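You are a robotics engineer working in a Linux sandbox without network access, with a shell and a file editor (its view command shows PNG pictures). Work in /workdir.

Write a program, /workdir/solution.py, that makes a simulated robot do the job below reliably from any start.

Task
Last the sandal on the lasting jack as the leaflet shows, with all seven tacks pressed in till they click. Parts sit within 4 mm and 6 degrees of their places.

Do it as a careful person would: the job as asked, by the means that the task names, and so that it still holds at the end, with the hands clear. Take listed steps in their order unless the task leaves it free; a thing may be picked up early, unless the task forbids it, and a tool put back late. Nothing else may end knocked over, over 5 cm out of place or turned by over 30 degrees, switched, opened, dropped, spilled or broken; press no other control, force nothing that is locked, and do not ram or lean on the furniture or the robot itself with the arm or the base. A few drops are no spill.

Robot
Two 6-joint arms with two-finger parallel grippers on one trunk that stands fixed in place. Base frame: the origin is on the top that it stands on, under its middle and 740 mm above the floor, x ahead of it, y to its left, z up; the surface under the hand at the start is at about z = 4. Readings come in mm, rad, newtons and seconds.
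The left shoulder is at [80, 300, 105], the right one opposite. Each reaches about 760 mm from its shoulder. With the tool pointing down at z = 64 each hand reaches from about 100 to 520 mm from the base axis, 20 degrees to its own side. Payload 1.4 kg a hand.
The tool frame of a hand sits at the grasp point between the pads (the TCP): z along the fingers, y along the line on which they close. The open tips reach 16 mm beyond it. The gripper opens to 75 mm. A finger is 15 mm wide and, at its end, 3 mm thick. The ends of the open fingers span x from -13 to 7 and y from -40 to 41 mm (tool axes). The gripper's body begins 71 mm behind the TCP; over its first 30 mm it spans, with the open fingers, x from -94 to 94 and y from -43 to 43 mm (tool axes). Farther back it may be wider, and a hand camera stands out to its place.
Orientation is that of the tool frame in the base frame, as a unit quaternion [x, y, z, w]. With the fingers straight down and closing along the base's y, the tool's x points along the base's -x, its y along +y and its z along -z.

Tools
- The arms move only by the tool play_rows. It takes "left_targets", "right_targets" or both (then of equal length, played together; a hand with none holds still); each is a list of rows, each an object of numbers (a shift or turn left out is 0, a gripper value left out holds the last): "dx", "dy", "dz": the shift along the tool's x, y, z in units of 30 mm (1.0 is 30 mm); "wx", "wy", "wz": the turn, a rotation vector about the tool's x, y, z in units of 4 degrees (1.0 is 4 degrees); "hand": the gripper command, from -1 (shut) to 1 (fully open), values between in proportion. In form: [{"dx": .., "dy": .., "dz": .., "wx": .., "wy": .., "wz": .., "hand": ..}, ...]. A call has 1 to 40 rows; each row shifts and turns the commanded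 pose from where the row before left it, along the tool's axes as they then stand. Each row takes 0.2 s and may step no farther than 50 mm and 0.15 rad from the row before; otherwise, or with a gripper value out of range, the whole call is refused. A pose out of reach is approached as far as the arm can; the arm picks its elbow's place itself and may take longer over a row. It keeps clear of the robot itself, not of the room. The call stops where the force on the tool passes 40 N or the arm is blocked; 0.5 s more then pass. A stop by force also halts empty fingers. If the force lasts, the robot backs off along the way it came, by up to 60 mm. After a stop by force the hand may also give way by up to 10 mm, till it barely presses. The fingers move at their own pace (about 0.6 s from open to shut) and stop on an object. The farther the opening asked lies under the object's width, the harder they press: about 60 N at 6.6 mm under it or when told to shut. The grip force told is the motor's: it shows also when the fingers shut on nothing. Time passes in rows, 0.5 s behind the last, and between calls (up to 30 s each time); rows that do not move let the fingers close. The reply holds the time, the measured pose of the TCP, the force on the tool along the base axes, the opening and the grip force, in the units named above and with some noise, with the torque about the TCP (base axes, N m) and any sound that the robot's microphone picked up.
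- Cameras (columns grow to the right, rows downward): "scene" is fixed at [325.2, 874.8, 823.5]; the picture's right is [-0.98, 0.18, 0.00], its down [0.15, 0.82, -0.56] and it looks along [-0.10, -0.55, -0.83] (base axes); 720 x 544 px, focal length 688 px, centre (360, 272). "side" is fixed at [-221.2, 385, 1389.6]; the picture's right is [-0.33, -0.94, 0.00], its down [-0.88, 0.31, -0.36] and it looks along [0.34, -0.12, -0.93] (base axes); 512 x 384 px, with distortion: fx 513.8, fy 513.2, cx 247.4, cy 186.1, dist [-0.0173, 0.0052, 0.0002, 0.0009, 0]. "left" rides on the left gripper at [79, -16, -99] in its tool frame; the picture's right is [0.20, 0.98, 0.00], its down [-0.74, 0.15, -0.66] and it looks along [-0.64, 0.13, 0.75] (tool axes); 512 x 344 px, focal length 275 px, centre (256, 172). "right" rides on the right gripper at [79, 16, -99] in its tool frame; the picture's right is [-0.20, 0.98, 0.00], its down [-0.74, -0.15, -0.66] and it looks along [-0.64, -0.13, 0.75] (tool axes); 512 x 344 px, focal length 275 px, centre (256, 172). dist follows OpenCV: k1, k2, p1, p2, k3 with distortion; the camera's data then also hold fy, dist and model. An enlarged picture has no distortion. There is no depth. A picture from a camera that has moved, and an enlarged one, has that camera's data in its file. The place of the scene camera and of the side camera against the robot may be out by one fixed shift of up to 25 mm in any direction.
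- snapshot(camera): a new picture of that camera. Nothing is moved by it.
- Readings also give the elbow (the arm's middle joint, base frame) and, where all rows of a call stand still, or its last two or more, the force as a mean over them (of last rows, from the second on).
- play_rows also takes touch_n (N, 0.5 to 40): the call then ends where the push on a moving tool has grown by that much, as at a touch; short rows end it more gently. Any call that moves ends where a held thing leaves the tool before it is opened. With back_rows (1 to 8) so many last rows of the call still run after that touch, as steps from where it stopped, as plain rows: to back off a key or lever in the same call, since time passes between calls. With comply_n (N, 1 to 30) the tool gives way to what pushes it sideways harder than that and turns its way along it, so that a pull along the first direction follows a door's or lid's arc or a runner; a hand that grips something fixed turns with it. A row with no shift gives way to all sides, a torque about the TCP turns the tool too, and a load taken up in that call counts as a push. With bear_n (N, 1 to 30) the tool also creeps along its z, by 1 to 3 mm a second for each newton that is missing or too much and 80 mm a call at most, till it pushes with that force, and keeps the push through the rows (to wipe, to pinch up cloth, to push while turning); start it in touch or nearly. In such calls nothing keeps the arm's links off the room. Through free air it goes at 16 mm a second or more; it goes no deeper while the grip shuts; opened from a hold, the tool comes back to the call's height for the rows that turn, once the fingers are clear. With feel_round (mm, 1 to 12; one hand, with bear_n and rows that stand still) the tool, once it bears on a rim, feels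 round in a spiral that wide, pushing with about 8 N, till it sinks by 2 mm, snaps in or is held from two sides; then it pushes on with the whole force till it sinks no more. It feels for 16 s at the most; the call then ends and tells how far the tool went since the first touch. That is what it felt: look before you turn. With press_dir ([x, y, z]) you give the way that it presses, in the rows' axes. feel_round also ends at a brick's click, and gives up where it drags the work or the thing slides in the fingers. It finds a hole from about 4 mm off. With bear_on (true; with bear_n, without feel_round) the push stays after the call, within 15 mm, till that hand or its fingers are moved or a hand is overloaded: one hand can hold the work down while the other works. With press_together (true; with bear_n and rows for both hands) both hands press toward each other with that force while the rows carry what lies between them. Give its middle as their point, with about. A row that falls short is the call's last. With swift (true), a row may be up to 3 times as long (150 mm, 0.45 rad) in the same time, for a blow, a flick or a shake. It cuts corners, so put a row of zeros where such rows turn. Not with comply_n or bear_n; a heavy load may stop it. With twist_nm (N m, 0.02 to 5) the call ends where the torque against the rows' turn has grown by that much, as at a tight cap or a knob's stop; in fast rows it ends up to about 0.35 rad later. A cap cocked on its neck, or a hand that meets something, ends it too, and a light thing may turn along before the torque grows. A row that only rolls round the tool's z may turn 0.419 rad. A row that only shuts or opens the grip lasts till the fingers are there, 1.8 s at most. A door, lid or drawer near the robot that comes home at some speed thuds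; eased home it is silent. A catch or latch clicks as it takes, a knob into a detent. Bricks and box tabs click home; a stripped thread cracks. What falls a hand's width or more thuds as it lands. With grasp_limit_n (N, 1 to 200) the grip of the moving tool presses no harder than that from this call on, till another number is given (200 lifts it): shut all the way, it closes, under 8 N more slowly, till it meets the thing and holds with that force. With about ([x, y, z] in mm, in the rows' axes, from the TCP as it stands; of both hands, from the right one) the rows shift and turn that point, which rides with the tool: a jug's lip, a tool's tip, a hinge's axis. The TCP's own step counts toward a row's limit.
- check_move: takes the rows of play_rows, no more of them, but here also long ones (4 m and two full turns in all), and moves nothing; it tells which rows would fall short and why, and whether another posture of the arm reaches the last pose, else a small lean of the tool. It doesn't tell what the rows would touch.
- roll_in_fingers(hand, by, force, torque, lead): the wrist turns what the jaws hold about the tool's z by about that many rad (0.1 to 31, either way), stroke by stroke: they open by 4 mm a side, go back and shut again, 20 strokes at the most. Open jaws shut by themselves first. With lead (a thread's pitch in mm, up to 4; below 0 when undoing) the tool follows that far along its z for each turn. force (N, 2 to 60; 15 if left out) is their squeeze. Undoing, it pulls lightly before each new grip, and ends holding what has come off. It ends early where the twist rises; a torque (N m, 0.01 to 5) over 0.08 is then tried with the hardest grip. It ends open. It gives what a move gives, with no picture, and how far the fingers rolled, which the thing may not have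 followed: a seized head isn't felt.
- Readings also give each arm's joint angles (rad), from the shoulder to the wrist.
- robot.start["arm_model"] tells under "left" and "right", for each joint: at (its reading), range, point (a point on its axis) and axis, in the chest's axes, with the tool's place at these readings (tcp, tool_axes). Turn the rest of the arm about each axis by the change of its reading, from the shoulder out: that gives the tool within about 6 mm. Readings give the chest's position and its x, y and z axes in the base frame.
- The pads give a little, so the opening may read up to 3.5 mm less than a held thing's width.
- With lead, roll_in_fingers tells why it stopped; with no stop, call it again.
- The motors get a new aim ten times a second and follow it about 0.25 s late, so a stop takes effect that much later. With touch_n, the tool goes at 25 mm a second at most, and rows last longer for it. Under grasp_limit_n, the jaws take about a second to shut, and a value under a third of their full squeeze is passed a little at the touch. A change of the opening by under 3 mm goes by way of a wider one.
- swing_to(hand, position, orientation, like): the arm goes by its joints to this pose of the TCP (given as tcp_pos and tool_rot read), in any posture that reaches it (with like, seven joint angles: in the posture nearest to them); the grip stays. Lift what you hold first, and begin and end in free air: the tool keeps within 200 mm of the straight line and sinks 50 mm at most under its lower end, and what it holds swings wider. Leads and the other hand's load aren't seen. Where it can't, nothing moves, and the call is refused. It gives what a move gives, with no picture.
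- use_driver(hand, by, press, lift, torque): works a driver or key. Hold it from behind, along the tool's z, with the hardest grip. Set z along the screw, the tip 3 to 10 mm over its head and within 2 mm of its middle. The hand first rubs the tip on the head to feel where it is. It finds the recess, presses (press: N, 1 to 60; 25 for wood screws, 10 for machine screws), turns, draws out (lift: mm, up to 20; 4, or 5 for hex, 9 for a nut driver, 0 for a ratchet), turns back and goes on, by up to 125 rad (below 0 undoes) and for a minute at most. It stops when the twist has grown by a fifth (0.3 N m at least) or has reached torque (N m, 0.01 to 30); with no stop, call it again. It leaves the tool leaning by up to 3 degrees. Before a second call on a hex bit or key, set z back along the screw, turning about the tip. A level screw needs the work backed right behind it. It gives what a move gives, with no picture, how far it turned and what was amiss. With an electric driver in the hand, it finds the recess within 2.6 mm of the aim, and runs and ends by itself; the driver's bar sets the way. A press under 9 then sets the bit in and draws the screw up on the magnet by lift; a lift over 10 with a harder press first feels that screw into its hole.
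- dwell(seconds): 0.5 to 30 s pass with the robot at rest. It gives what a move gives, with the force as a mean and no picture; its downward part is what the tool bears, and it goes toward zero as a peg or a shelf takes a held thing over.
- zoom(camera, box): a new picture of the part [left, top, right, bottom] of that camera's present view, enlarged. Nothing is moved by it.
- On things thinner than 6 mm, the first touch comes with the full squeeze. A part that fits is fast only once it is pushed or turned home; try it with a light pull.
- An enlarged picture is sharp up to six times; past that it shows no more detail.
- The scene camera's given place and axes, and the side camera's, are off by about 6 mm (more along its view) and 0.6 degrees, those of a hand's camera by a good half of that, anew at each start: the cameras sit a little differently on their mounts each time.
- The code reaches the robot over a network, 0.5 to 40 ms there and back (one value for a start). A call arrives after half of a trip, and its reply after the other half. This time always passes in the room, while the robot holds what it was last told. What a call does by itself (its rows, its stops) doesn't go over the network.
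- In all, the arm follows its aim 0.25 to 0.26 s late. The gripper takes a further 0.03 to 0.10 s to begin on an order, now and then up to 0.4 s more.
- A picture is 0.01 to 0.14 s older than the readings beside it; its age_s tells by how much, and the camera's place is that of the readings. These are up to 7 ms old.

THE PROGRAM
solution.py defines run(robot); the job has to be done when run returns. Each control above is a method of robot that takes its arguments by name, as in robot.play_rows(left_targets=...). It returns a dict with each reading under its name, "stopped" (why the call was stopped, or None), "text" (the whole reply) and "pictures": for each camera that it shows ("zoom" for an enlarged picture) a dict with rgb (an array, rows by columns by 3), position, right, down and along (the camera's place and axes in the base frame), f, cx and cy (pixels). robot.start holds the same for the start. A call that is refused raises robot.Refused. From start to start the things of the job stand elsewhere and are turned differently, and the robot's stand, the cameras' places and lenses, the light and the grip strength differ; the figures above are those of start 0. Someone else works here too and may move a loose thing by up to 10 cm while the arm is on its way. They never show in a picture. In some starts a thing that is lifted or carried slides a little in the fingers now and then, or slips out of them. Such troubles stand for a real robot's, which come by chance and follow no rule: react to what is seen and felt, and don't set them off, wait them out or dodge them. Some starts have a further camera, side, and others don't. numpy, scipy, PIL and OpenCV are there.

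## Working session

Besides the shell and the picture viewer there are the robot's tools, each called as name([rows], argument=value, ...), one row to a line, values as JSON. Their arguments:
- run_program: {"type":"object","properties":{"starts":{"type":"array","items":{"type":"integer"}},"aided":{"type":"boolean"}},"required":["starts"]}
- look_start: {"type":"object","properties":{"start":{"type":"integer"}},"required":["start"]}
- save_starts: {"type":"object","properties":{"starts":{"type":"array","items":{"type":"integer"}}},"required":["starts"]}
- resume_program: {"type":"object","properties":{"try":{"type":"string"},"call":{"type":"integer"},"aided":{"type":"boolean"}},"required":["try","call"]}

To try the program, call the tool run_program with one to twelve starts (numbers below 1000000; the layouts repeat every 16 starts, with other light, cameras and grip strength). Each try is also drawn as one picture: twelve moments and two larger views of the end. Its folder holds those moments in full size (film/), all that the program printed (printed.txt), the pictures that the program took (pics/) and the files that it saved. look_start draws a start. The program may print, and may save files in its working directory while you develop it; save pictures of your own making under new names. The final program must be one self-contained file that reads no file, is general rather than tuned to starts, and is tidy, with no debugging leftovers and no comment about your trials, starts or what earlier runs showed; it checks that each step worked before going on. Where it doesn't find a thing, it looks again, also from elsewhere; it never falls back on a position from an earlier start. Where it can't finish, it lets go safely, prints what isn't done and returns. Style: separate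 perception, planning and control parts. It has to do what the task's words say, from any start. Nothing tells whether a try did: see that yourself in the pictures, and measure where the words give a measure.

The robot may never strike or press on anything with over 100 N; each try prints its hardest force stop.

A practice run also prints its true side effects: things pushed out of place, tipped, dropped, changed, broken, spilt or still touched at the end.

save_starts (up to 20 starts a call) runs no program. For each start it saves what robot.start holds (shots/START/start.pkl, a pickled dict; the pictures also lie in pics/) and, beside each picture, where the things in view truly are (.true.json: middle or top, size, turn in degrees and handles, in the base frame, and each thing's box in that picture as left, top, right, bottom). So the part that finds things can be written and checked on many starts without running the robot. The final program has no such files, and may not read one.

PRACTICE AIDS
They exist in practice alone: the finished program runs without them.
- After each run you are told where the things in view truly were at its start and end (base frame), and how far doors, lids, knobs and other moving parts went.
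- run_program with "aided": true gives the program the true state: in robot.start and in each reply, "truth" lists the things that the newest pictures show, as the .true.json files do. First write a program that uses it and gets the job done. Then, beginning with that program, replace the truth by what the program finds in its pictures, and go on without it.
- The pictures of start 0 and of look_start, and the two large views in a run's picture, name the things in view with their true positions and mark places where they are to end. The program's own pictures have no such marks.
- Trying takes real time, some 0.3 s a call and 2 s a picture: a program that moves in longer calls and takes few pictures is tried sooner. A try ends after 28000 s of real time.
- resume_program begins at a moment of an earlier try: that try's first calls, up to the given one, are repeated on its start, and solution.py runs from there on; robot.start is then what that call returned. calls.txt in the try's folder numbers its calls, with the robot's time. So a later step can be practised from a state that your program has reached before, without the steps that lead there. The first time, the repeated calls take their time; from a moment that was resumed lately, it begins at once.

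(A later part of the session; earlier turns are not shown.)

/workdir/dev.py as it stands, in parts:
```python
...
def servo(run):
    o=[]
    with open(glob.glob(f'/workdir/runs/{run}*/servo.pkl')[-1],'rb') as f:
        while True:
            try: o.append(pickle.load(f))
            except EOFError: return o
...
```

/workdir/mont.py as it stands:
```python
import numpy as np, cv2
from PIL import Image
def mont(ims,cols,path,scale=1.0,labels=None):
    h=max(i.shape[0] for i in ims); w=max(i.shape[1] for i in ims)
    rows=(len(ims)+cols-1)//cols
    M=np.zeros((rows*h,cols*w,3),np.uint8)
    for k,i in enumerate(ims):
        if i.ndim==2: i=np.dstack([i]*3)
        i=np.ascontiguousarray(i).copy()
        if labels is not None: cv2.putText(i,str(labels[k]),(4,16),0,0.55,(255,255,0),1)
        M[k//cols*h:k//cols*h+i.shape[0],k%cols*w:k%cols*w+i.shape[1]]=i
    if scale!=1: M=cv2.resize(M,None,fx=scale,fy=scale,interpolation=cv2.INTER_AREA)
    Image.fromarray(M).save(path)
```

View /workdir/start0/pics/000_scene.png

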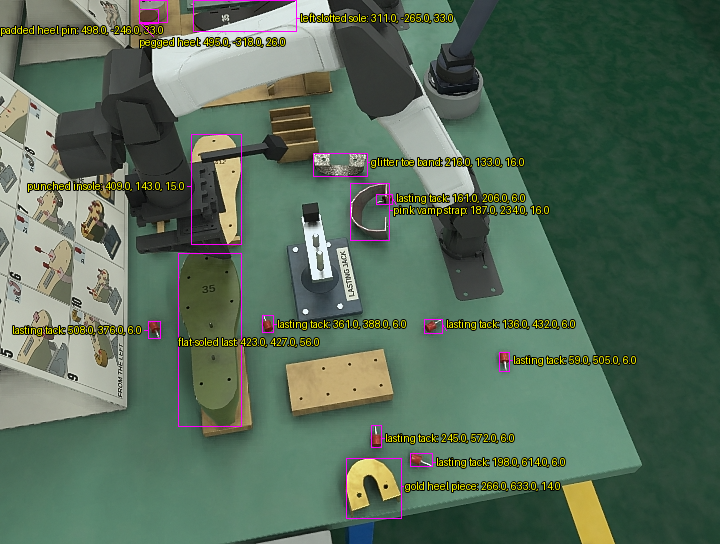

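```bash
cd /workdir; cat src/c2_fit.py; grep -n "^def \|^class \|    def " src/a_geom.py src/b0_mesh.py src/c1_calib.py src/c3_search.py | cut -d: -f3-
```

```text
# ======================================================================
# Perception: fitting a shape's edges to pictures
# ======================================================================

def tones(view, blur):
    """Brightness and two hue channels, scaled so that shadows count less than changes of colour."""
    blur = 2 ** round(math.log2(max(blur, 0.7) / 0.7)) * 0.7
    if blur not in view.cache:
        rgb = cv2.GaussianBlur(view.rgb.astype(np.float32), (0, 0), blur)
        r, g, b = cv2.split(rgb)
        total = r + g + b + 60
        view.cache[blur] = cv2.merge([np.sqrt(total) * 5, (r - g) * 420 / total, (r + g - 2 * b) * 170 / total])
    return view.cache[blur]


def covered(points, triangles, slack):
    """Which points lie behind one of the triangles; all in the camera's frame."""
    triangles = triangles[(triangles[:, :, 2] > 5).all(1)]
    if not len(triangles) or not len(points):
        return np.zeros(len(points), bool)
    flat, corners = points[:, :2] / points[:, 2:], triangles[..., :2] / triangles[..., 2:]
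    volume = np.linalg.det(triangles)
    near = ((corners.max(1) > flat.min(0)) & (corners.min(1) < flat.max(0))).all(1) & (volume < -1e-3)
    shares = points.astype(np.float32) @ np.linalg.inv(triangles[near]).transpose(2, 1, 0).astype(np.float32)
    within = shares.min(0) > 1e-5
    return (within & (shares.sum(0) > 1 + slack / points[:, 2:])).any(1)


class Outline:
    """Points along those edges of a posed shape that a view shows."""

    def __init__(self, mesh, T, view, blockers=(), spacing=5.0, own_hand=False):
        to_camera = inv(view.pose) @ T
        eye = inv(to_camera)[:3, 3]
        ends, sides, crease = mesh.edges
        facing = np.einsum("eki,ei->ek", sides, unit(eye - mesh.points[ends[:, 0]]))
        rim = (facing[:, 0] > 0) != (facing[:, 1] > 0)
        corners = apply(to_camera, mesh.points)
        use = (rim | crease & (facing.min(1) > 0.12)) & (corners[ends, 2] > 10).all(1)
        ends, rim, outward = ends[use], rim[use], sides[use].sum(1)
        pixels = view.f * corners[ends, :2] / corners[ends, 2:]
        run = pixels[:, 1] - pixels[:, 0]
        reach = np.cumsum(np.r_[0, np.linalg.norm(run, axis=1)])
        marks = np.arange(spacing / 2, reach[-1], spacing)
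        edge = np.searchsorted(reach, marks) - 1
        share = ((marks - reach[edge]) / (reach[edge + 1] - reach[edge]))[:, None]
        c = corners[ends[edge, 0]] * (1 - share) + corners[ends[edge, 1]] * share
        normals = unit(run[edge] @ np.array([[0, -1], [1, 0]]))
        beyond = c + 0.1 * outward[edge] @ to_camera[:3, :3].T
        normals *= np.where(((beyond[:, :2] / beyond[:, 2:] - c[:, :2] / c[:, 2:]) * normals).sum(1) < 0, -1, 1)[:, None]
        pixels = view.f * c[:, :2] / c[:, 2:] + view.centre
        keep = np.ones(len(c), bool)
        keep[covered(c, corners[mesh.faces], 0.6)] = False
        self.possible = int(keep.sum())
        keep &= view.inside(pixels, 2)
        for other, where in list(blockers) + ([] if own_hand else view.blockers()):
            if other is not mesh:
                keep[keep] = ~covered(c[keep], apply(inv(view.pose) @ where, other.points)[other.faces], 1.0)
        self.ends, self.share, self.rim = ends[edge][keep], share[keep], rim[edge][keep]
        self.pixels, self.normals, self.depth = pixels[keep], normals[keep], c[keep, 2]
        self.points = self.on(mesh)

    def on(self, mesh):
        return mesh.points[self.ends[:, 0]] * (1 - self.share) + mesh.points[self.ends[:, 1]] * self.share

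    def profiles(self, view, reach):
        """Offsets along the normals, and how strong an edge of the picture is at each (0 to 1, at peaks only)."""
        step = max(0.5, reach / 12)
        offsets = np.arange(-round(reach / step) - 2, round(reach / step) + 3) * step
        image, along = tones(view, step), self.normals @ np.array([[0, 1], [-1, 0]])
        line = self.pixels[:, None] + offsets[:, None] * self.normals[:, None]
        strip = sum(cv2.remap(image, (line + k * max(step, 1.2) * along[:, None]).astype(np.float32), None,
                              cv2.INTER_LINEAR, borderMode=cv2.BORDER_REPLICATE) for k in (-1, 0, 1)) / 3
        slope = np.linalg.norm(strip[:, 2:] - strip[:, :-2], axis=2) * max(step, 1.0) ** 0.7 / step
        left, middle, right = slope[:, :-2], slope[:, 1:-1], slope[:, 2:]
        peak = (middle >= left) & (middle > right)
        where = offsets[2:-2] + step * np.where(peak, 0.5 * (left - right) / np.minimum(left - 2 * middle + right, -1e-6), 0)
        strength = middle ** 2 / (middle ** 2 + 5.0 ** 2) * (middle / (slope.max(1, keepdims=True) + 1e-6)) ** 0.7
        return where, strength * peak


def pull_to_edges(where, strength, moved, sigma):
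    """For outline points that have moved so far: the distance to their edges, and a weight."""
    apart = moved[:, None] - where
    odds = strength * np.exp(-0.5 * (apart / sigma) ** 2)
    total = odds.sum(1)
    return (odds * apart).sum(1) / (total + 1e-9), total / (total + 0.12), odds.max(1)


class Fit:
    """A shape's pose, the share of its outline that the pictures confirm, and how many whole outlines they show."""

    def __init__(self, T, support=0.0, seen=0.0):
        self.pose, self.support, self.seen, self.merit = T, support, seen, support


class Body:
    """A shape to be fitted. sigma tells how far it may stray from its pose, along and about the base axes.

    For a shape in a hand (the holder is the arm's name), the pose and the axes are those of the tool frame.
    """

    def __init__(self, mesh, T, sigma, holder=None):
        self.mesh, self.pose, self.sigma, self.holder = mesh, T, np.array(sigma, float), holder
        self.centre = (mesh.points.min(0) + mesh.points.max(0)) / 2

    def frame(self, view):
        return view.tool(self.holder) if self.holder else np.eye(4)

    def scale(self, view):
        return view.f / max(np.linalg.norm(apply(self.frame(view) @ self.pose, self.centre) - view.pose[:3, 3]), 30)

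    def strays(self, T):
        """How far a pose strays, in sigmas, and how that changes with a twist of the pose."""
        R = T[:3, :3]
        stray = np.r_[apply(T, self.centre) - apply(self.pose, self.centre), rotvec(R @ self.pose[:3, :3].T)]
        return stray / self.sigma, np.block([[R, R @ np.cross(self.centre, np.eye(3))], [np.zeros((3, 3)), R]]) / self.sigma[:, None]


def fit_shapes(bodies, views, reach, blockers=(), samples=260, own_hand=False):
    """Moves shapes by up to about reach (mm) till their edges lie on those of the pictures.

    The result holds for the arm as it stood in the last view; at the other stands, the arms may have been a little off.
    """
    poses, stands = [body.pose for body in bodies], list(dict.fromkeys(view.stand for view in views[::-1]))
    looseness = [1e-3] + [1 if stand[0] == stands[0][0] else 1.9 for stand in stands[1:]]
    stiffness = 1 / np.outer(looseness, [0.6] * 3 + [0.12 * DEG] * 3).ravel() ** 2
    slips, own = np.zeros((len(stands), 6)), 6 * len(bodies)
    pivot = pose(apply(bodies[0].frame(views[-1]) @ poses[0], bodies[0].centre))

    def stand_of(n, view):
        return 0 if bodies[n].holder == view.hand.name else stands.index(view.stand)

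    def placed(n, view):
        return pivot @ twist(slips[stand_of(n, view)]) @ inv(pivot) @ bodies[n].frame(view) @ poses[n]

    floor, fits = 2.5 / max(body.scale(view) for body in bodies for view in views), [Fit(T) for T in poses]
    for level in np.geomspace(max(reach, floor), floor, int(math.log(max(reach / floor, 1)) / 0.6) + 2):
        found = []
        for (n, body), view in itertools.product(enumerate(bodies), views):
            others = [(other.mesh, placed(m, view)) for m, other in enumerate(bodies) if not other.holder]
            spacing = max(2.5, min(np.ptp(body.mesh.points, axis=0).max() * body.scale(view), 500) * 5 / samples)
            outline = Outline(body.mesh, placed(n, view), view, list(blockers) + others, spacing, own_hand)
            if len(outline.points) > 3:
                pixels = max(level * body.scale(view), 2.5)
                found.append((n, view, outline, pixels) + outline.profiles(view, pixels * 1.3))
        for narrow in (0.55, 0.42, 0.32):
            H, pull = np.diag(np.r_[np.zeros(own), stiffness]), np.r_[np.zeros(own), stiffness * slips.ravel()]
            tally = np.zeros((len(bodies), 3))
            for n, view, outline, pixels, where, strength in found:
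                T, k = placed(n, view), own + 6 * stand_of(n, view)
                c = apply(inv(view.pose) @ T, outline.points)
                flat = c[:, :2] / c[:, 2:]
                moved = ((view.f * flat + view.centre - outline.pixels) * outline.normals).sum(1)
                miss, weight, best = pull_to_edges(where, strength, moved, narrow * pixels)
                push = view.f / c[:, 2:] * np.c_[outline.normals, -(outline.normals * flat).sum(1)] @ view.pose[:3, :3].T
                J = np.zeros((len(c), len(H)))
                J[:, 6 * n:6 * n + 6] = np.c_[push @ T[:3, :3], np.cross(outline.points, push @ T[:3, :3])]
                J[:, k:k + 6] = np.c_[push, np.cross(apply(inv(pivot) @ T, outline.points), push)]
                weighted = J.T * weight / (narrow * pixels * 1.5) ** 2
                H, pull = H + weighted @ J, pull + weighted @ miss
                tally[n] += np.minimum(best * 2, 1).sum(), len(c), len(c) / outline.possible
            for n, body in enumerate(bodies):
                stray, J = body.strays(poses[n])
                H[6 * n:6 * n + 6, 6 * n:6 * n + 6] += J.T @ J
                pull[6 * n:6 * n + 6] += J.T @ stray
            steps = -np.linalg.solve(H, pull).reshape(-1, 6)
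            poses, slips = [T @ twist(step) for T, step in zip(poses, steps)], slips + steps[len(bodies):]
            fits = [Fit(T, good / max(count, 1), seen) for T, (good, count, seen) in zip(poses, tally)]
    for n, fit in enumerate(fits):  #D
        fit.drawn = {view: placed(n, view) for view in views}  #D
    return fits


def fit_shape(mesh, T, views, reach, sigma, blockers=(), holder=None, **options):
    return fit_shapes([Body(mesh, T, sigma, holder)], views, reach, blockers, **options)[0]
def unit(v):
def rot(vector):
def rotvec(matrix):
def pose(position=(0, 0, 0), rotation=None):
def twist(v):
def inv(T):
def apply(T, points):
def carried(poses, points):
def shifted(T, by):
def turned_about(T, point, vector):
def frame_zy(position, z, y):
def gap(A, B):
def blend(A, B, share):
def compass(count):
def axis_rotations(axis, angles):
class Kinematics:
    def __init__(self, model, chest):
    def frames(self, q):
    def forward(self, q):
    def joint_lines(self, q):
    def inverse(self, T):
    def margin(self, q):
class Mesh:
    def __init__(self, points, faces=(), lines=(), line_normals=(), smooth=False):
    def __add__(self, other):
    def moved(self, T):
    def normals(self):
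    def edges(self):
    def surface(self, spacing):
def loft(rings, smooth=False):
def box(xs, ys, zs):
def circle(x, y, z, radius, sides=16):
def turned(x, y, profile, sides=16):
def drawn(points, normal=Z):
def joined(meshes):
def offset_line(line, by):
class Calibration:
    def __init__(self, kin, told_mount):
    def gravity(self, q):
    def error(self, q, heading=0, values=None):
    def mount(self, values=None):
    def tool(self, q, heading=0, values=None):
    def joints(self, T):
class Viewpoint:
    def __init__(self, picture, mount, hand, beside=None):
    def tool(self, name):
    def project(self, points):
    def rays(self, pixels):
    def on_level(self, pixels, z):
    def blockers(self):
    def inside(self, pixels, border=0):
class View(Viewpoint):
    def __init__(self, picture, calibration, heading, stand, hand, beside=None):
    def update(self):
def silhouette(view, mesh, T):
def hand_mask(view, border=1.0):
def told_pose(picture):
def nearest_point(origins, rays):
def keypoints(view):
def link_keypoints(views, features, tolerance, ratio):
def chain_links(pairs):
    def root(node):
def adjust_bundle(views, features, tracks, loose, ties=()):
    def cameras(x):
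    def summed(index, n, terms):
def finger_tie(views):
    def miss(values):
def calibrate(views):
def hues(view):
def bench_hue(views):
def likeness(view, part):
def open_sight(view):
def sight_past(view, ignored):
class Block:
    def __init__(self, frame, low, high, cell):
    def spread(self, view, image):
    def votes(self, views, part, ignored):
    def at(self, values, points):
    def points(self):
def blobs(part, views, ignored, block, count):
def best_views(views, middle, radius, count):
    def merit(view):
def edge_field(view, pixels):
def edge_scores(mesh, T, middle, shifts, view, tolerance):
class Search:
    def __init__(self, part, middle, views, ignored=(), blockers=()):
    def colour(self, poses):
    def resting(self):
    def tumbled(self):
    def fitted(self, T, sigma, rarity=0.0):
    def best(self, expected=()):
def distinct(part, poses, count):
def shade(part, T, view):
def spun_like(T, other):
def squeezed(in_hand, planned):
def find_jack(views):
def work_block(jack, top, cell):
def find_parts(part, views, jack, known, count, ignored, rejected):
def blind_spot(views, jack, explained, visited, hunting):
```

```bash
cd /workdir; cat src/d1_room.py; cat dev.py | head -120; cat lg ov
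```

```text
# ======================================================================
# Planning: the room around the arms, and routes through it
# ======================================================================

AMPLE = 20.0        # more room than this is not told apart
LEAST_MARGIN = 0.06


def hand_balls(side):
    """Balls (x, y, z, radius) that fill the hand behind its fingers; the camera is on this side of the tool's y."""
    slab = [(x, y, -80, 21) for x in (-76, -44, -12) for y in (-28, 0, 28)]
    camera = [(85, 16 * side, -105, 20), (58, 12 * side, -114, 10), (36, 8 * side, -121, 10), (12, 4 * side, -128, 10)]
    motor = [(-76, 0, -104, 22), (-44, 0, -122, 38), (-44, 0, -160, 40)]
    return np.array(slab + camera + motor, float)


FINGER_BALLS = np.array([(-5, 0, -4, 24), (-14, 0, -45, 40), (-62, 0, -56, 40)], float)
LINK_SHARES = np.array([        # of the shoulder, the elbow, the forearm's end, the wrist's motor and the wrist
    [0.85, 0.15, 0, 0, 0], [0.7, 0.3, 0, 0, 0], [0.55, 0.45, 0, 0, 0], [0.4, 0.6, 0, 0, 0], [0.2, 0.8, 0, 0, 0],
    [0, 1, 0, 0, 0], [0, 0.8, 0.2, 0, 0], [0, 0.6, 0.4, 0, 0], [0, 0.4, 0.6, 0, 0], [0, 0.2, 0.8, 0, 0],
    [0, 0, 1, 0, 0], [0, 0, 0, 1.25, -0.25]])
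LINK_RADII = np.array([42, 42, 42, 44, 50, 56, 60, 54, 46, 42, 44, 42], float)


class Obstacles:
    """Points on the surfaces that a hand must keep clear of, each with the room to leave around it."""

    def __init__(self, clouds, floor=0.0):
        clouds = list(clouds) + [(np.full((1, 3), 1e4), 0)]
        self.points = np.concatenate([points for points, _ in clouds]).astype(np.float32)
        self.slack = np.concatenate([np.full(len(points), slack) for points, slack in clouds] + [[0.0]])
        self.most_slack = max(slack for _, slack in clouds)
        self.tree, self.floor = cKDTree(self.points, balanced_tree=False, compact_nodes=False), floor

    def ball_room(self, centres, radii):
        distance, index = self.tree.query(centres, distance_upper_bound=np.max(radii) + AMPLE + self.most_slack, eps=0.03)
        return np.minimum(np.minimum(distance - self.slack[index], centres[..., 2] - self.floor) - radii, AMPLE)

    def finger_room(self, tool, opening):
        points = (self.points - tool[:3, 3].astype(np.float32)) @ tool[:3, :3].astype(np.float32)
        x, off, z = points[:, 0], np.abs(points[:, 1]) - opening / 2, points[:, 2]
        near = np.flatnonzero((np.abs(z + 30) < 68) & (np.abs(off - 14) < 38) & (np.abs(x + 40) < 72))
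        if not len(near):
            return AMPLE
        x, off, z = x[near], off[near], z[near]
        rear, front, inner, outer = (np.interp(-z, -FINGER_SECTIONS[:, 0], FINGER_SECTIONS[:, k]) for k in (1, 2, 3, 5))
        beyond = np.maximum.reduce([z - FINGERTIP, -76 - z, 0.76 * (rear - x), x - front, inner - off, off - outer])
        return min((beyond - self.slack[near] - 0.025 * np.maximum(FINGERTIP - z, 0)).min(), AMPLE)

    def hand_room(self, tools, opening, balls):
        """The room (mm) around a hand at each of these tool poses."""
        room = np.minimum(self.ball_room(carried(tools, balls[:, :3]), balls[:, 3] + 3).min(1),
                          tip_height(tools, opening) - self.floor)
        near = self.ball_room(carried(tools, FINGER_BALLS[:, :3]), FINGER_BALLS[:, 3] + opening / 2).min(1) < 14
        for n in np.flatnonzero(near):
            room[n] = min(room[n], self.finger_room(tools[n], opening))
        return room


def tip_height(tools, opening):
    """How high the fingers' lowest point is; what lies far behind the tips counts as a little lower."""
    up = tools[..., 2, :]
    heights = up[..., [0, 2]] @ FINGER_CORNERS[:, [0, 2]].T - 0.025 * (FINGERTIP - FINGER_CORNERS[:, 2])
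    return (heights - np.abs(up[..., 1:2]) * (FINGER_CORNERS[:, 1] + np.asarray(opening)[..., None] / 2)).min(-1) + up[..., 3]


def link_balls(arm, q):
    joints, _, tools = arm.kin.joint_lines(q)
    wrist = carried(tools, arm.kin.wrist_in_tool[None])
    return LINK_SHARES @ np.concatenate([joints[..., 1:5, :], wrist], -2), tools, wrist[..., 0, :]


def posture_room(arm, q, opening, obstacles, load=None):
    """The room (mm) around an arm, its hand and its load (points in the tool frame) in each posture."""
    links, tools, wrist = link_balls(arm, q)
    outer = np.r_[arm.balls[:13], FINGER_BALLS + [0, 0, 0, opening / 4]]
    rooms = [obstacles.hand_room(tools, opening, arm.balls),
             obstacles.ball_room(links[:, 3:], LINK_RADII[3:] + 6).min(1),
             np.linalg.norm((wrist - arm.kin.base)[:, :2], axis=1) - 60]
    if load is not None:
        rooms.append(obstacles.ball_room(carried(tools, load), 2.0).min(1))
        outer = np.r_[outer, np.c_[load[::6], np.full(len(load[::6]), 12)]]
    apart = np.linalg.norm(carried(tools, outer[:, :3])[:, :, None] - links[:, None, :11], axis=3)
    rooms.append((apart - outer[:, 3:] - LINK_RADII[:11]).min((1, 2)) + 6)
    return np.min(rooms, 0)


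@functools.lru_cache(16)
def finger_cloud(opening):
    return fingers(opening).surface(4)


def ball_cloud(centres, radii):
    index = np.arange(70) + 0.5
    height, angle = 1 - index / 35, index * 2.39996
    sphere = np.c_[np.sqrt(1 - height ** 2)[:, None] * np.c_[np.cos(angle), np.sin(angle)], height]
    return (centres[:, None] + radii[:, None, None] * sphere).reshape(-1, 3)


def hand_clouds(arm, tool, opening):
    return [(apply(tool, finger_cloud(2 * round(opening / 2))), 3.0),
            (ball_cloud(apply(tool, arm.balls[:, :3]), arm.balls[:, 3]), 7.0)]


def arm_clouds(arm, q, opening):
    links, tool, _ = link_balls(arm, q)
    return hand_clouds(arm, tool, opening) + [(ball_cloud(links, LINK_RADII), 12.0)]


@functools.lru_cache(1)
def furniture_clouds():
    return [(JACK.surface(3.5), 1.5), (STAND.surface(5), 2.5), (joined([box(*rack) for rack in RACKS]).surface(6), 3.5),
            (LEAFLET.surface(18), 9.0), (joined([box(*block) for block in NEIGHBOURS]).surface(28), 14.0)]


def robot_shape(arms):
    """The arms' feet and the trunk."""
    feet = [box([x - 38, x + 38], [y - 102, y + 102], [0, 4]) + turned(x, y, [(0, 42), (130, 42)])
            for x, y, _ in (arm.kin.base for arm in arms)]
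    return joined(feet + [turned(0, 0, [(0, 54), (90, 54), (120, 26)] + [(z, 26) for z in range(200, 760, 110)])])


def joint_span(a, b):
    """About how far (mm) the hand travels between two postures."""
    return np.linalg.norm((a - b) * [450, 420, 380, 240, 220, 130], axis=-1)


def plan_route(arm, goal, opening, obstacles, load=None):
    """Postures that lead to the goal in straight joint moves, or None."""
    rng, start = np.random.default_rng(arm.stand), arm.q

    def room(q):
        return posture_room(arm, q, opening, obstacles, load)

    ends = room(np.array([start, goal]))

    def clear(q):
        need = np.minimum(ends[0] + 0.08 * joint_span(q, start), ends[1] + 0.08 * joint_span(q, goal))
        return room(q) >= np.minimum(need, 13) - 1.5

    @functools.lru_cache(None)
    def passable(i, j):
        q = np.linspace(nodes[i], nodes[j], int(joint_span(nodes[i], nodes[j]) / 13) + 3)[1:-1]
        return all(clear(part).all() for part in (q[::4], np.delete(q, slice(None, None, 4), 0)) if len(part))

    nodes = np.array([start, goal])
    if passable(0, 1):
        return [goal]
    tools = arm.kin.forward(nodes)
    backed = [shifted(T, way * by) for T in tools for way in (Z, -T[:3, 2]) for by in (25, 60, 120, 200)]
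    fresh = np.r_[arm.kin.inverse(np.array(backed)), [[q[0], -0.05, 1.3, 0.95, 1.57, q[5]] for q in nodes]]
    for count, spread in ((30, 0.25), (60, 0.5), (120, 0.8)):
        between = start + rng.uniform(0, 1, (count, 1)) * (goal - start) + rng.normal(0, spread, (count, 6))
        fresh = np.r_[fresh, between + [0, -0.2, -0.1, 0, 0, 0]]
        fresh = fresh[arm.margin(fresh) > LEAST_MARGIN]
        nodes, fresh = np.r_[nodes, fresh[clear(fresh)] if len(fresh) else fresh], fresh[:0]
        costs = joint_span(nodes[:, None], nodes) + 80
        for _ in range(2 * count):
            before = dijkstra(costs, indices=0, return_predecessors=True)[1]
            if before[1] < 0:
                break
            path = [1]
            while path[0] != 0:
                path.insert(0, before[path[0]])
            blocked = next((edge for edge in zip(path, path[1:]) if not passable(*sorted(edge))), None)
            if blocked is None:
                return list(nodes[path[1:]])
            costs[blocked], costs[blocked[::-1]] = 0, 0
    return None
import pickle,sys,time,os
import numpy as np
from mont import mont
import glob
_src=''.join(open(f).read() for f in sorted(glob.glob('/workdir/src/*.py'))); open('/tmp/all_%d.py'%os.getuid(),'w').write(_src); exec(compile(_src,'/tmp/all_%d.py'%os.getuid(),'exec'))
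np.set_printoptions(suppress=True,precision=2,linewidth=170)
def load(run):
    D=pickle.load(open(f'/workdir/runs/{run}/log.pkl','rb')); M=pickle.load(open('/workdir/exp/masks.pkl','rb'))
    C={h:Calibration(Kinematics(D['model'][h],np.array([0,0,105.])),M[h+'C']) for h in('left','right')}
    for h in C: C[h].values=D['cal'][h]
    V={}
    for l in D['log']:
        v=View(l['pic'],C[l['arm']],l['head'],l['opening'],stand=tuple(l['q'])); v.arm=l['arm']; v.other=l.get('other'); V.setdefault(l['tag'],[]).append(v)
    return V,C
def ortho(v,T,xr,yr,sc=4,step=10,gamma=0.7):
    """plane z=0 of frame T; x to the right, y up"""
    xs=np.arange(xr[0],xr[1],1/sc); ys=np.arange(yr[1],yr[0],-1/sc)
    G=np.stack(list(np.meshgrid(xs,ys))+[np.zeros((len(ys),len(xs)))],-1)
    p=v.project(apply(T,G)).astype(np.float32)
    im=cv2.remap(v.rgb,p[...,0],p[...,1],cv2.INTER_CUBIC); im=(255*(im/255.)**gamma).astype(np.uint8)
    o=im.copy()
    for x in range(int(np.ceil(xr[0]/step))*step,int(xr[1])+1,step):
        u=int(round((x-xr[0])*sc)); cv2.line(o,(u,0),(u,len(ys)),(255,255,0) if x==0 else (255,255,255),1)
        if x%(2*step)==0: cv2.putText(im,str(x),(u+1,len(ys)-3),0,0.35,(255,255,0),1); cv2.putText(o,str(x),(u+1,len(ys)-3),0,0.35,(255,255,0),1)
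    for y in range(int(np.ceil(yr[0]/step))*step,int(yr[1])+1,step):
        u=int(round((yr[1]-y)*sc)); cv2.line(o,(0,u),(len(xs),u),(255,255,0) if y==0 else (255,255,255),1)
        if y%(2*step)==0: cv2.putText(im,str(y),(1,u-2),0,0.35,(255,255,0),1); cv2.putText(o,str(y),(1,u-2),0,0.35,(255,255,0),1)
    return cv2.addWeighted(im,0.7,o,0.3,0)
def plane(o,x,y): return pose(o,np.column_stack([x,y,np.cross(x,y)]))

def overlay(v,items,up=1,gamma=0.8,crop=None):
    im=(255*(v.rgb/255.)**gamma).astype(np.uint8)
    if up!=1: im=cv2.resize(im,None,fx=up,fy=up,interpolation=cv2.INTER_CUBIC)
    cols=[(255,0,255),(0,255,255),(255,255,0),(255,128,0),(0,0,255),(255,255,255)]; P=[]
    for k,(m,T) in enumerate(items):
        o=Outline(m,T,v,spacing=4/up)
        for p in np.round((o.pixels+0.5)*up-0.5).astype(int): im[p[1],p[0]]=cols[k%6]; im[min(p[1]+1,len(im)-1),p[0]]=cols[k%6]; P.append(p)
    return im
def tri(views,pix):
    return nearest_point(np.array([v.pose[:3,3] for v in views]),np.array([v.rays(p) for v,p in zip(views,pix)]))
def shapefit(build,P,scenes,levels=(4,3,2,1.3,0.9,0.6,0.45),psig=3.0,sig=None,posesig=(5,5,5,.1,.1,.1),keep=None,slip=(0.5,0.1),reg=None,verbose=True,spacing=4,minpx=2.0):
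    """scenes: list of [T, views, (builder override)]; P dict of params (arrays ok). returns P, poses, slips"""
    keys=list(P); shp={k:np.shape(P[k]) for k in keys}
    x=np.concatenate([np.ravel(P[k]).astype(float) for k in keys]); x0=x.copy()
    ps=np.concatenate([np.full(np.size(P[k]),1.0)*np.ravel((sig or {}).get(k,psig)) for k in keys])
    def un(x):
        o={};i=0
        for k in keys:
            n=int(np.prod(shp[k])); o[k]=x[i:i+n].reshape(shp[k]) if shp[k] else x[i]; i+=n
        return o
    Ts=[s[0].copy() for s in scenes]; T0=[t.copy() for t in Ts]
    VV=[(si,v) for si,s in enumerate(scenes) for v in s[1]]
    st=list(dict.fromkeys((si,v.stand) for si,v in VV)); slips=np.zeros((len(st),6))
    n=len(x); N=n+6*len(Ts)+6*len(st)
    for level in levels:
        found=[]; xs=x.copy(); memo={}
        for si,v in VV:
            ar=getattr(v,'args',())
            if ar not in memo: m0=build(un(x),*ar); memo[ar]=m0,np.array([(build(un(x+0.01*np.eye(n)[i]),*ar).points-m0.points)/0.01 for i in range(n)])
            m0,D=memo[ar]
            k=st.index((si,v.stand)); T=Ts[si]@twist(slips[k])
            o=Outline(m0,T,v,scenes[si][2] if len(scenes[si])>2 else (),spacing=spacing)
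            if keep:
                kk=keep(o,v)
                for a in('ends','share','rim','pixels','normals','depth','points'): setattr(o,a,getattr(o,a)[kk])
            if len(o.points)<5: continue
            px=max(level*v.f/np.median(o.depth),minpx)
            found.append((si,v,k,o,px,D[:,o.ends[:,0]]*(1-o.share)+D[:,o.ends[:,1]]*o.share)+o.profiles(v,px*1.3))
        for narrow in (.55,.45,.38,.32):
            H=np.zeros((N,N)); g=np.zeros(N); good=cnt=0; ms=[]
            for si,v,k,o,px,Dp,where,strength in found:
                tc=inv(v.pose)@Ts[si]@twist(slips[k]); pts=o.points+np.einsum('i,ipk->pk',x-xs,Dp); c=apply(tc,pts); flat=c[:,:2]/c[:,2:]
                moved=((v.f*flat+v.centre-o.pixels)*o.normals).sum(1)
                miss,w,best=pull_to_edges(where,strength,moved,narrow*px)
                push=v.f/c[:,2:]*np.c_[o.normals,-(o.normals*flat).sum(1)]@tc[:3,:3]
                J=np.zeros((len(c),N)); J[:,:n]=np.einsum('pk,ipk->pi',push,Dp); J6=np.c_[push,np.cross(pts,push)]
                J[:,n+6*si:n+6*si+6]=J6; j=n+6*len(Ts)+6*k; J[:,j:j+6]=J6
                ms+=list((miss*c[:,2]/v.f)[w>0.6]); w=w/(narrow*px*1.5)**2; H+=(J.T*w)@J; g+=(J.T*w)@miss; good+=np.minimum(best*2,1).sum(); cnt+=len(c)
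            pw=np.r_[1/ps**2,np.tile(1/np.array(posesig)**2,len(Ts)),np.tile(1/np.array([slip[0]+.3]*3+[slip[1]*DEG]*3)**2,len(st))]
            pr=np.r_[x-x0,np.concatenate([np.r_[(inv(a)@b)[:3,3],rotvec(inv(a)@b)] for a,b in zip(T0,Ts)]),slips.ravel()]
            H+=np.diag(pw); g+=pw*pr
            if reg:
                r0=reg(un(x)); Jr=np.array([(reg(un(x+0.01*np.eye(n)[i]))-r0)/0.01 for i in range(n)]).T; H[:n,:n]+=Jr.T@Jr; g[:n]+=Jr.T@r0
            d=-np.linalg.solve(H,g); x=x+d[:n]
            for i in range(len(Ts)): Ts[i]=Ts[i]@twist(d[n+6*i:n+6*i+6])
            slips+=d[n+6*len(Ts):].reshape(-1,6)
    sd=un(np.sqrt(np.diag(np.linalg.inv(H)))[:n]); P=un(x)
    if verbose:
        print('support %.2f rms %.3f slips'%(good/cnt,np.std(ms)),slips[:,:3].std(0))
        print('; '.join(f'{k}={np.round(P[k],2).tolist()}'+('?' if np.max(sd[k])>0.4 else '') for k in keys))
        for T in Ts: print('pose',T[:3,3],Rotation.from_matrix(T[:3,:3]).as_euler('xyz',degrees=True))
    return P,Ts,{(si,id(v)):Ts[si]@twist(slips[st.index((si,v.stand))]) for si,v in VV}

def perview(m,T,vs,tries=(([0,0,0],1.5),([0,0,0],3),([0,0,0],6)),sigma=(4,4,4,.02,.02,.02)):
    sc=[]
    for v in vs:
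        f=max([fit_shape(m,T@twist(np.r_[d,0,0,0]),[v],r,sigma=sigma,anchor=T) for d,r in tries],key=lambda f:f.support)
        print(round(f.support,2),(inv(T)@f.pose)[:3,3],end='; '); sc.append([f.pose,[v]])
    print(); return sc
def showP(P): print('; '.join(f'{k}={np.round(P[k],2).tolist()}' for k in P))
def gam(v): return (255*(v.rgb/255.)**0.75).astype(np.uint8)

def say(*a): print(*a)
def keep_view(*a): pass
def draw(*a): pass
def keep_servo(*a): pass
def servo(run):
    o=[]
    with open(glob.glob(f'/workdir/runs/{run}*/servo.pkl')[-1],'rb') as f:
        while True:
            try: o.append(pickle.load(f))
            except EOFError: return o
def checkpoint(*a): pass
def dpose(A, B):
    D = inv(A) @ B
    return '%s %s' % (np.round(D[:3, 3], 1), np.round(rotvec(D) / DEG, 1))
class Fake:
    class Refused(Exception): pass
    def __init__(s,n):
        s.start=pickle.load(open(f'/workdir/shots/{n}/start.pkl','rb')); s.r=dict(s.start); s.calls=0; s.rows=0
#!/bin/bash
d=$(ls -d /workdir/runs/${1:-[0-9]}* | tail -1); echo $d
cat $d/log.txt | cut -c1-${W:-230} | grep -v '^  File\|^    ' | tail -n ${2:-70}
#!/usr/bin/env python
import sys,glob,cv2,numpy as np
d=sorted(glob.glob('/workdir/runs/%s*'%(sys.argv[1] if sys.argv[1]!='-' else '[0-9]')))[-1]
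fs=[f for p in sys.argv[2:] for f in sorted(glob.glob(d+'/o/'+p+'*'))]
print([f.split('/')[-1][:-4] for f in fs])
ims=[cv2.putText(cv2.imread(f),f.split('/')[-1][:-4],(3,14),0,0.5,(0,255,255),1) for f in fs]
cols=min(len(ims),3 if len(ims)!=4 else 2); h,w=ims[0].shape[:2]; o=np.zeros((-(-len(ims)//cols)*h,cols*w,3),np.uint8)
for k,i in enumerate(ims): o[k//cols*h:k//cols*h+h,k%cols*w:k%cols*w+w]=i
if cols<3: o=cv2.resize(o,None,fx=1.3,fy=1.3,interpolation=cv2.INTER_CUBIC)
cv2.imwrite('/tmp/a.png',o)
```

```bash
cd /workdir; ls runs/*/servo.pkl; sed -n 120,200p dev.py; python - <<'E'
from dev import *
F=np.array([2.6,5.5,5.5,4.5,2.8,2.7])
for r in ('020',):
  for s in servo(r)[:45]:
    mv=(s['after']-s['before'])*1e3; lead=(s['commands'][-1]-s['after']-s['carrying'])*1e3
    d=np.sign(mv)*(np.abs(mv)>1)
    print(s['call'],s['arm'][0],len(s['commands']),int(s['free']),'mv',mv.round(0),'b',np.where(d!=0,lead-d*F,np.nan).round(0),'err',((s['after']-s['target'])*1e3).round(0))
E
```

```text
runs/020_start2/servo.pkl
runs/021_start2/servo.pkl
        s.start=pickle.load(open(f'/workdir/shots/{n}/start.pkl','rb')); s.r=dict(s.start); s.calls=0; s.rows=0
        s.T={h:pose(s.start[h+'_tcp_pos'],Rotation.from_quat(s.start[h+'_tool_rot']).as_matrix()) for h in('left','right')}
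        s.M={h:inv(s.T[h])@told_pose(s.start['pictures'][h]) for h in s.T}
    def play_rows(s,**kw):
        s.calls+=1
        for h in s.T:
            for r in kw.get(h+'_targets',[]):
                v=np.array([r[k] for k in("dx","dy","dz","wx","wy","wz")])*([30]*3+[4*DEG]*3); s.rows+=1
                assert np.linalg.norm(v[:3])<50 and np.linalg.norm(v[3:])<0.15,v
                s.T[h]=s.T[h]@twist(v)
                if 'hand' in r: s.r[h+'_opening']=(r['hand']+1)*37.5
            s.r[h+'_tcp_pos']=s.T[h][:3,3]; s.r[h+'_tool_rot']=Rotation.from_matrix(s.T[h][:3,:3]).as_quat()
        s.r['stopped']=None; s.r['text']=''
        return s.r
    def snapshot(s,camera):
        s.calls+=1; C=s.T[camera]@s.M[camera]
        return dict(pictures={camera:dict(s.start['pictures'][camera],position=C[:3,3],right=C[:3,0],down=C[:3,1],along=C[:3,2])})
    def zoom(s,camera,box): return dict(pictures={'zoom':s.snapshot(camera)['pictures'][camera]})
def loadrun(run,ck=None):
    d=f'/workdir/sv/{run}' if isinstance(run,int) else f'/workdir/runs/{run}'
    S=pickle.load(open(f'{d}/ck/{ck}.pkl' if ck else sorted(glob.glob(d+'/ck/*.pkl'))[-1],'rb'))
    class R: start={}
    g=dict(globals()); g['_STATE']={}
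    w=open('/workdir/devwrap.py').read(); exec(w[w.index('def restore'):w.index('def run(')],g)
    job=g['restore'](R(),S); A={a.name:a for a in job.arms}; V=[]
    with open(d+'/views.pkl','rb') as f:
        while True:
            try: r=pickle.load(f)
            except EOFError: break
            T=r['told']; pic=dict(f=r['f'],cx=r['centre'][0]+.5,cy=r['centre'][1]+.5,rgb=cv2.imdecode(np.frombuffer(r['png'],np.uint8),1),position=T[:3,3],right=T[:3,0],down=T[:3,1],along=T[:3,2])
            ld=r['load'] and (next(p for p in PARTS if p.name==r['load'][0]).mesh,r['load'][1])
            b=r.get('beside'); b=b and Hand(*b[:3],b[3] and (next(p for p in PARTS if p.name==b[3][0]).mesh,b[3][1]))
            v=View(pic,A[r['arm']].calibration,r['heading'],r['stand'],Hand(r['arm'],np.eye(4),r['opening'],ld),b); v.call=r['call']; v.truth=r['truth']; V.append(v)
    return job,V
def sheet(ims,cols,path='/tmp/a.png',sc=1):
    h=max(i.shape[0] for i in ims); w=max(i.shape[1] for i in ims); rows=-(-len(ims)//cols); o=np.zeros((rows*h,cols*w,3),np.uint8)
    for k,i in enumerate(ims): o[k//cols*h:k//cols*h+i.shape[0],k%cols*w:k%cols*w+i.shape[1]]=i
    if sc!=1: o=cv2.resize(o,None,fx=sc,fy=sc,interpolation=cv2.INTER_AREA if sc<1 else cv2.INTER_CUBIC)
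    cv2.imwrite(path,o[...,::-1])
98 l 8 1 mv [  9.  11. -91.  83.  16.  15.] b [-2. -3. -9. -6. -4. -3.] err [ 4.  3. -2.  3.  6.  6.]
99 l 3 1 mv [ -6.  -1.  13. -12.  -1.  -6.] b [ -4.  -3.  -5. -11.  nan  -2.] err [ 2.  4. -7.  7.  5.  1.]
100 l 3 0 mv [ -4. -10.  30. -26.  -6.  -1.] b [ -1.   2. -18.  -2.  -7.  nan] err [ -3.  -5.  13. -10.  -1.   0.]
101 l 2 0 mv [13.  4. -0. -2. 10.  0.] b [-3.  2. nan  0. -9. nan] err [ 6. -1.  2. -1.  9.  0.]
102 l 3 0 mv [ -7.   1.  14. -13.  -5.  -2.] b [ -6.   1. -15.  -3.  -8.  -1.] err [ 3.  1.  6. -5.  5. -2.]
103 l 6 1 mv [ -7.   2. -49.  52.  -2.  -1.] b [ -5.  -1. -11.  -5. -12.  -2.] err [ 0.  2.  3. -1.  5.  1.]
104 l 3 1 mv [ -4.  -4.  20. -21. -10.  -2.] b [ -1.   1. -14.  -1.  -6.  -1.] err [-4.  0.  5. -7. -6. -1.]
105 l 1 1 mv [13. -7. 14.  1.  2. -0.] b [ -5.   4. -20.  nan -13.  nan] err [ 8. -3. 11.  1.  2. -0.]
106 l 3 1 mv [-12.   5.  -8.  -4.  -1.   1.] b [ -2.  -1. -13.   1.  -6.  -7.] err [-1.  1.  4. -4. -1.  1.]
107 l 1 1 mv [-1. -6. -1.  1. -2. -2.] b [-0.  3. nan nan -5. -0.] err [-1. -2. -1.  1. -2. -2.]
108 l 4 0 mv [14.  4. 12. -9. 12. 12.] b [ -3.   5. -21.   1.  -9.  -5.] err [ 6. -4. 11. -8.  5.  9.]
109 l 3 0 mv [-10.   6.  -1.  -6.  -7.  -5.] b [-3.  1. nan -2. -7. -6.] err [-0.  3. -1. -5. -1.  5.]
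110 l 3 0 mv [ -2.  -4.  16. -10.   6.  -8.] b [ -1.   2. -14.  -2.  -8.  -1.] err [-2. -0.  4. -5.  4. -4.]
111 l 6 1 mv [ 21.   6. -50.  41.  -1.  17.] b [ -5.   5. -19.  -1.  nan  -2.] err [ 8. -5. 10. -5. -0.  6.]
112 l 4 1 mv [-9.  7.  3. -9. -1. -5.] b [ -5.   1. -11.  -8.  -7.  -2.] err [ 2.  3. -5.  2. -1.  2.]
113 l 1 1 mv [-3.  0.  3. -5. -1.  1.] b [ -5.  nan -11.  -3.  nan  nan] err [ 0.  3.  0. -5. -1.  1.]
114 l 1 1 mv [-3. -4.  2.  1.  1. -1.] b [ -3.  -3.  -8. -13.  nan  nan] err [-2.  2. -3.  1.  1. -1.]
115 l 1 1 mv [14. -9. 12. -4. -3. -1.] b [ -4.   5. -19.  -1.  -4.  nan] err [ 7. -7. 11. -3. -3. -1.]
116 l 4 0 mv [-11.   8.  -5.  -4.   8.   1.] b [-2.  1. -9. -6. -8. nan] err [-1. -0. -2. -0.  4.  1.]
117 l 4 0 mv [  8.  -3.  17. -15.  -9.  -2.] b [ -1.   3. -17.  -1.  -3.   0.] err [ 3. -2.  4. -5. -5. -1.]
118 l 4 0 mv [-9.  1.  5. -5.  8.  8.] b [ -1.   1. -12.  -5.  -7.  -3.] err [-1. -1. -1. -1.  3.  6.]
119 l 6 1 mv [ -7.  12. -54.  54. -11. -12.] b [-1. -6. -8. -8. -4. -2.] err [-1.  6. -4.  3. -4.  2.]
120 l 3 1 mv [ 10.  -4.  17. -20.   3.  -1.] b [-2. -3. -8. -6. -4. -3.] err [ 4.  4. -4. -1. -0.  0.]
121 l 1 1 mv [-9. -6. 11. -4. -0.  1.] b [ -3.  -0. -14.  -1.  nan  nan] err [ 0. -2.  6. -4. -0.  1.]
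122 l 1 1 mv [ 1. -2. -5.  1.  3.  2.] b [ -9.   0.  -8. -12.  -6. -10.] err [ 1. -1. -3.  1.  3.  2.]
123 l 1 1 mv [10.  4.  4.  1.  1. -2.] b [ -3.  -2. -14. -13.  nan  -3.] err [ 6.  2.  2.  1.  1. -2.]
124 l 3 0 mv [-10.   3.   8. -15.  -8.  -4.] b [ -4.  -5. -15.   1.  -3.   0.] err [ 1.  4.  3. -8. -5. -3.]
125 l 3 0 mv [-1. -1.  3. -3. 11.  8.] b [-3. nan -8. -5. -9. -1.] err [-1.  4. -4. -1.  5.  4.]
126 l 3 0 mv [ 10.  -9.  16.  -7. -11.  -7.] b [-2.  1. -9. -8. -3.  1.] err [ 5. -4.  1.  1. -5. -2.]
127 l 5 1 mv [  6.  -6. -33.  36.   8.   9.] b [ -2.   5. -18.  -0.  -4.   3.] err [ 5. -4.  7. -5. -0.  0.]
128 l 3 1 mv [ -8.   1.  10. -14.   6.   5.] b [ -4.  nan -16.  -2. -10.  -2.] err [ 1. -2.  0. -3.  6.  6.]
129 l 1 1 mv [10.  1.  3.  1. -0.  4.] b [ -2.   1. -16.  nan  nan  -6.] err [ 5.  1.  1.  1. -0.  4.]
130 l 1 1 mv [ -8.   6. -10.   3.   2.  -2.] b [ -4.  -4.  -7. -16. -11.   1.] err [ 2.  5. -7.  3.  2. -2.]
131 l 1 1 mv [-2. -1. -0.  3. -1. -2.] b [ -2.  nan  nan -19.  -4.   4.] err [-2.  3. -5.  3. -1. -2.]
132 l 4 0 mv [ -1.  -7.  19. -18.  -6.  -3.] b [ nan   1. -12.  -5.  -8.  -3.] err [-0. -2.  1. -4. -0.  2.]
133 l 4 0 mv [-2.  2.  9. -7. -2. -6.] b [  0.   1. -12.  -4.  -6.   1.] err [-3.  0.  0. -1. -2. -4.]
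134 l 4 0 mv [ 13.  -3.  15. -14.   7.  10.] b [ -4.   4. -16.  -1.  -8.  -2.] err [ 6. -2.  4. -5.  4.  6.]
```

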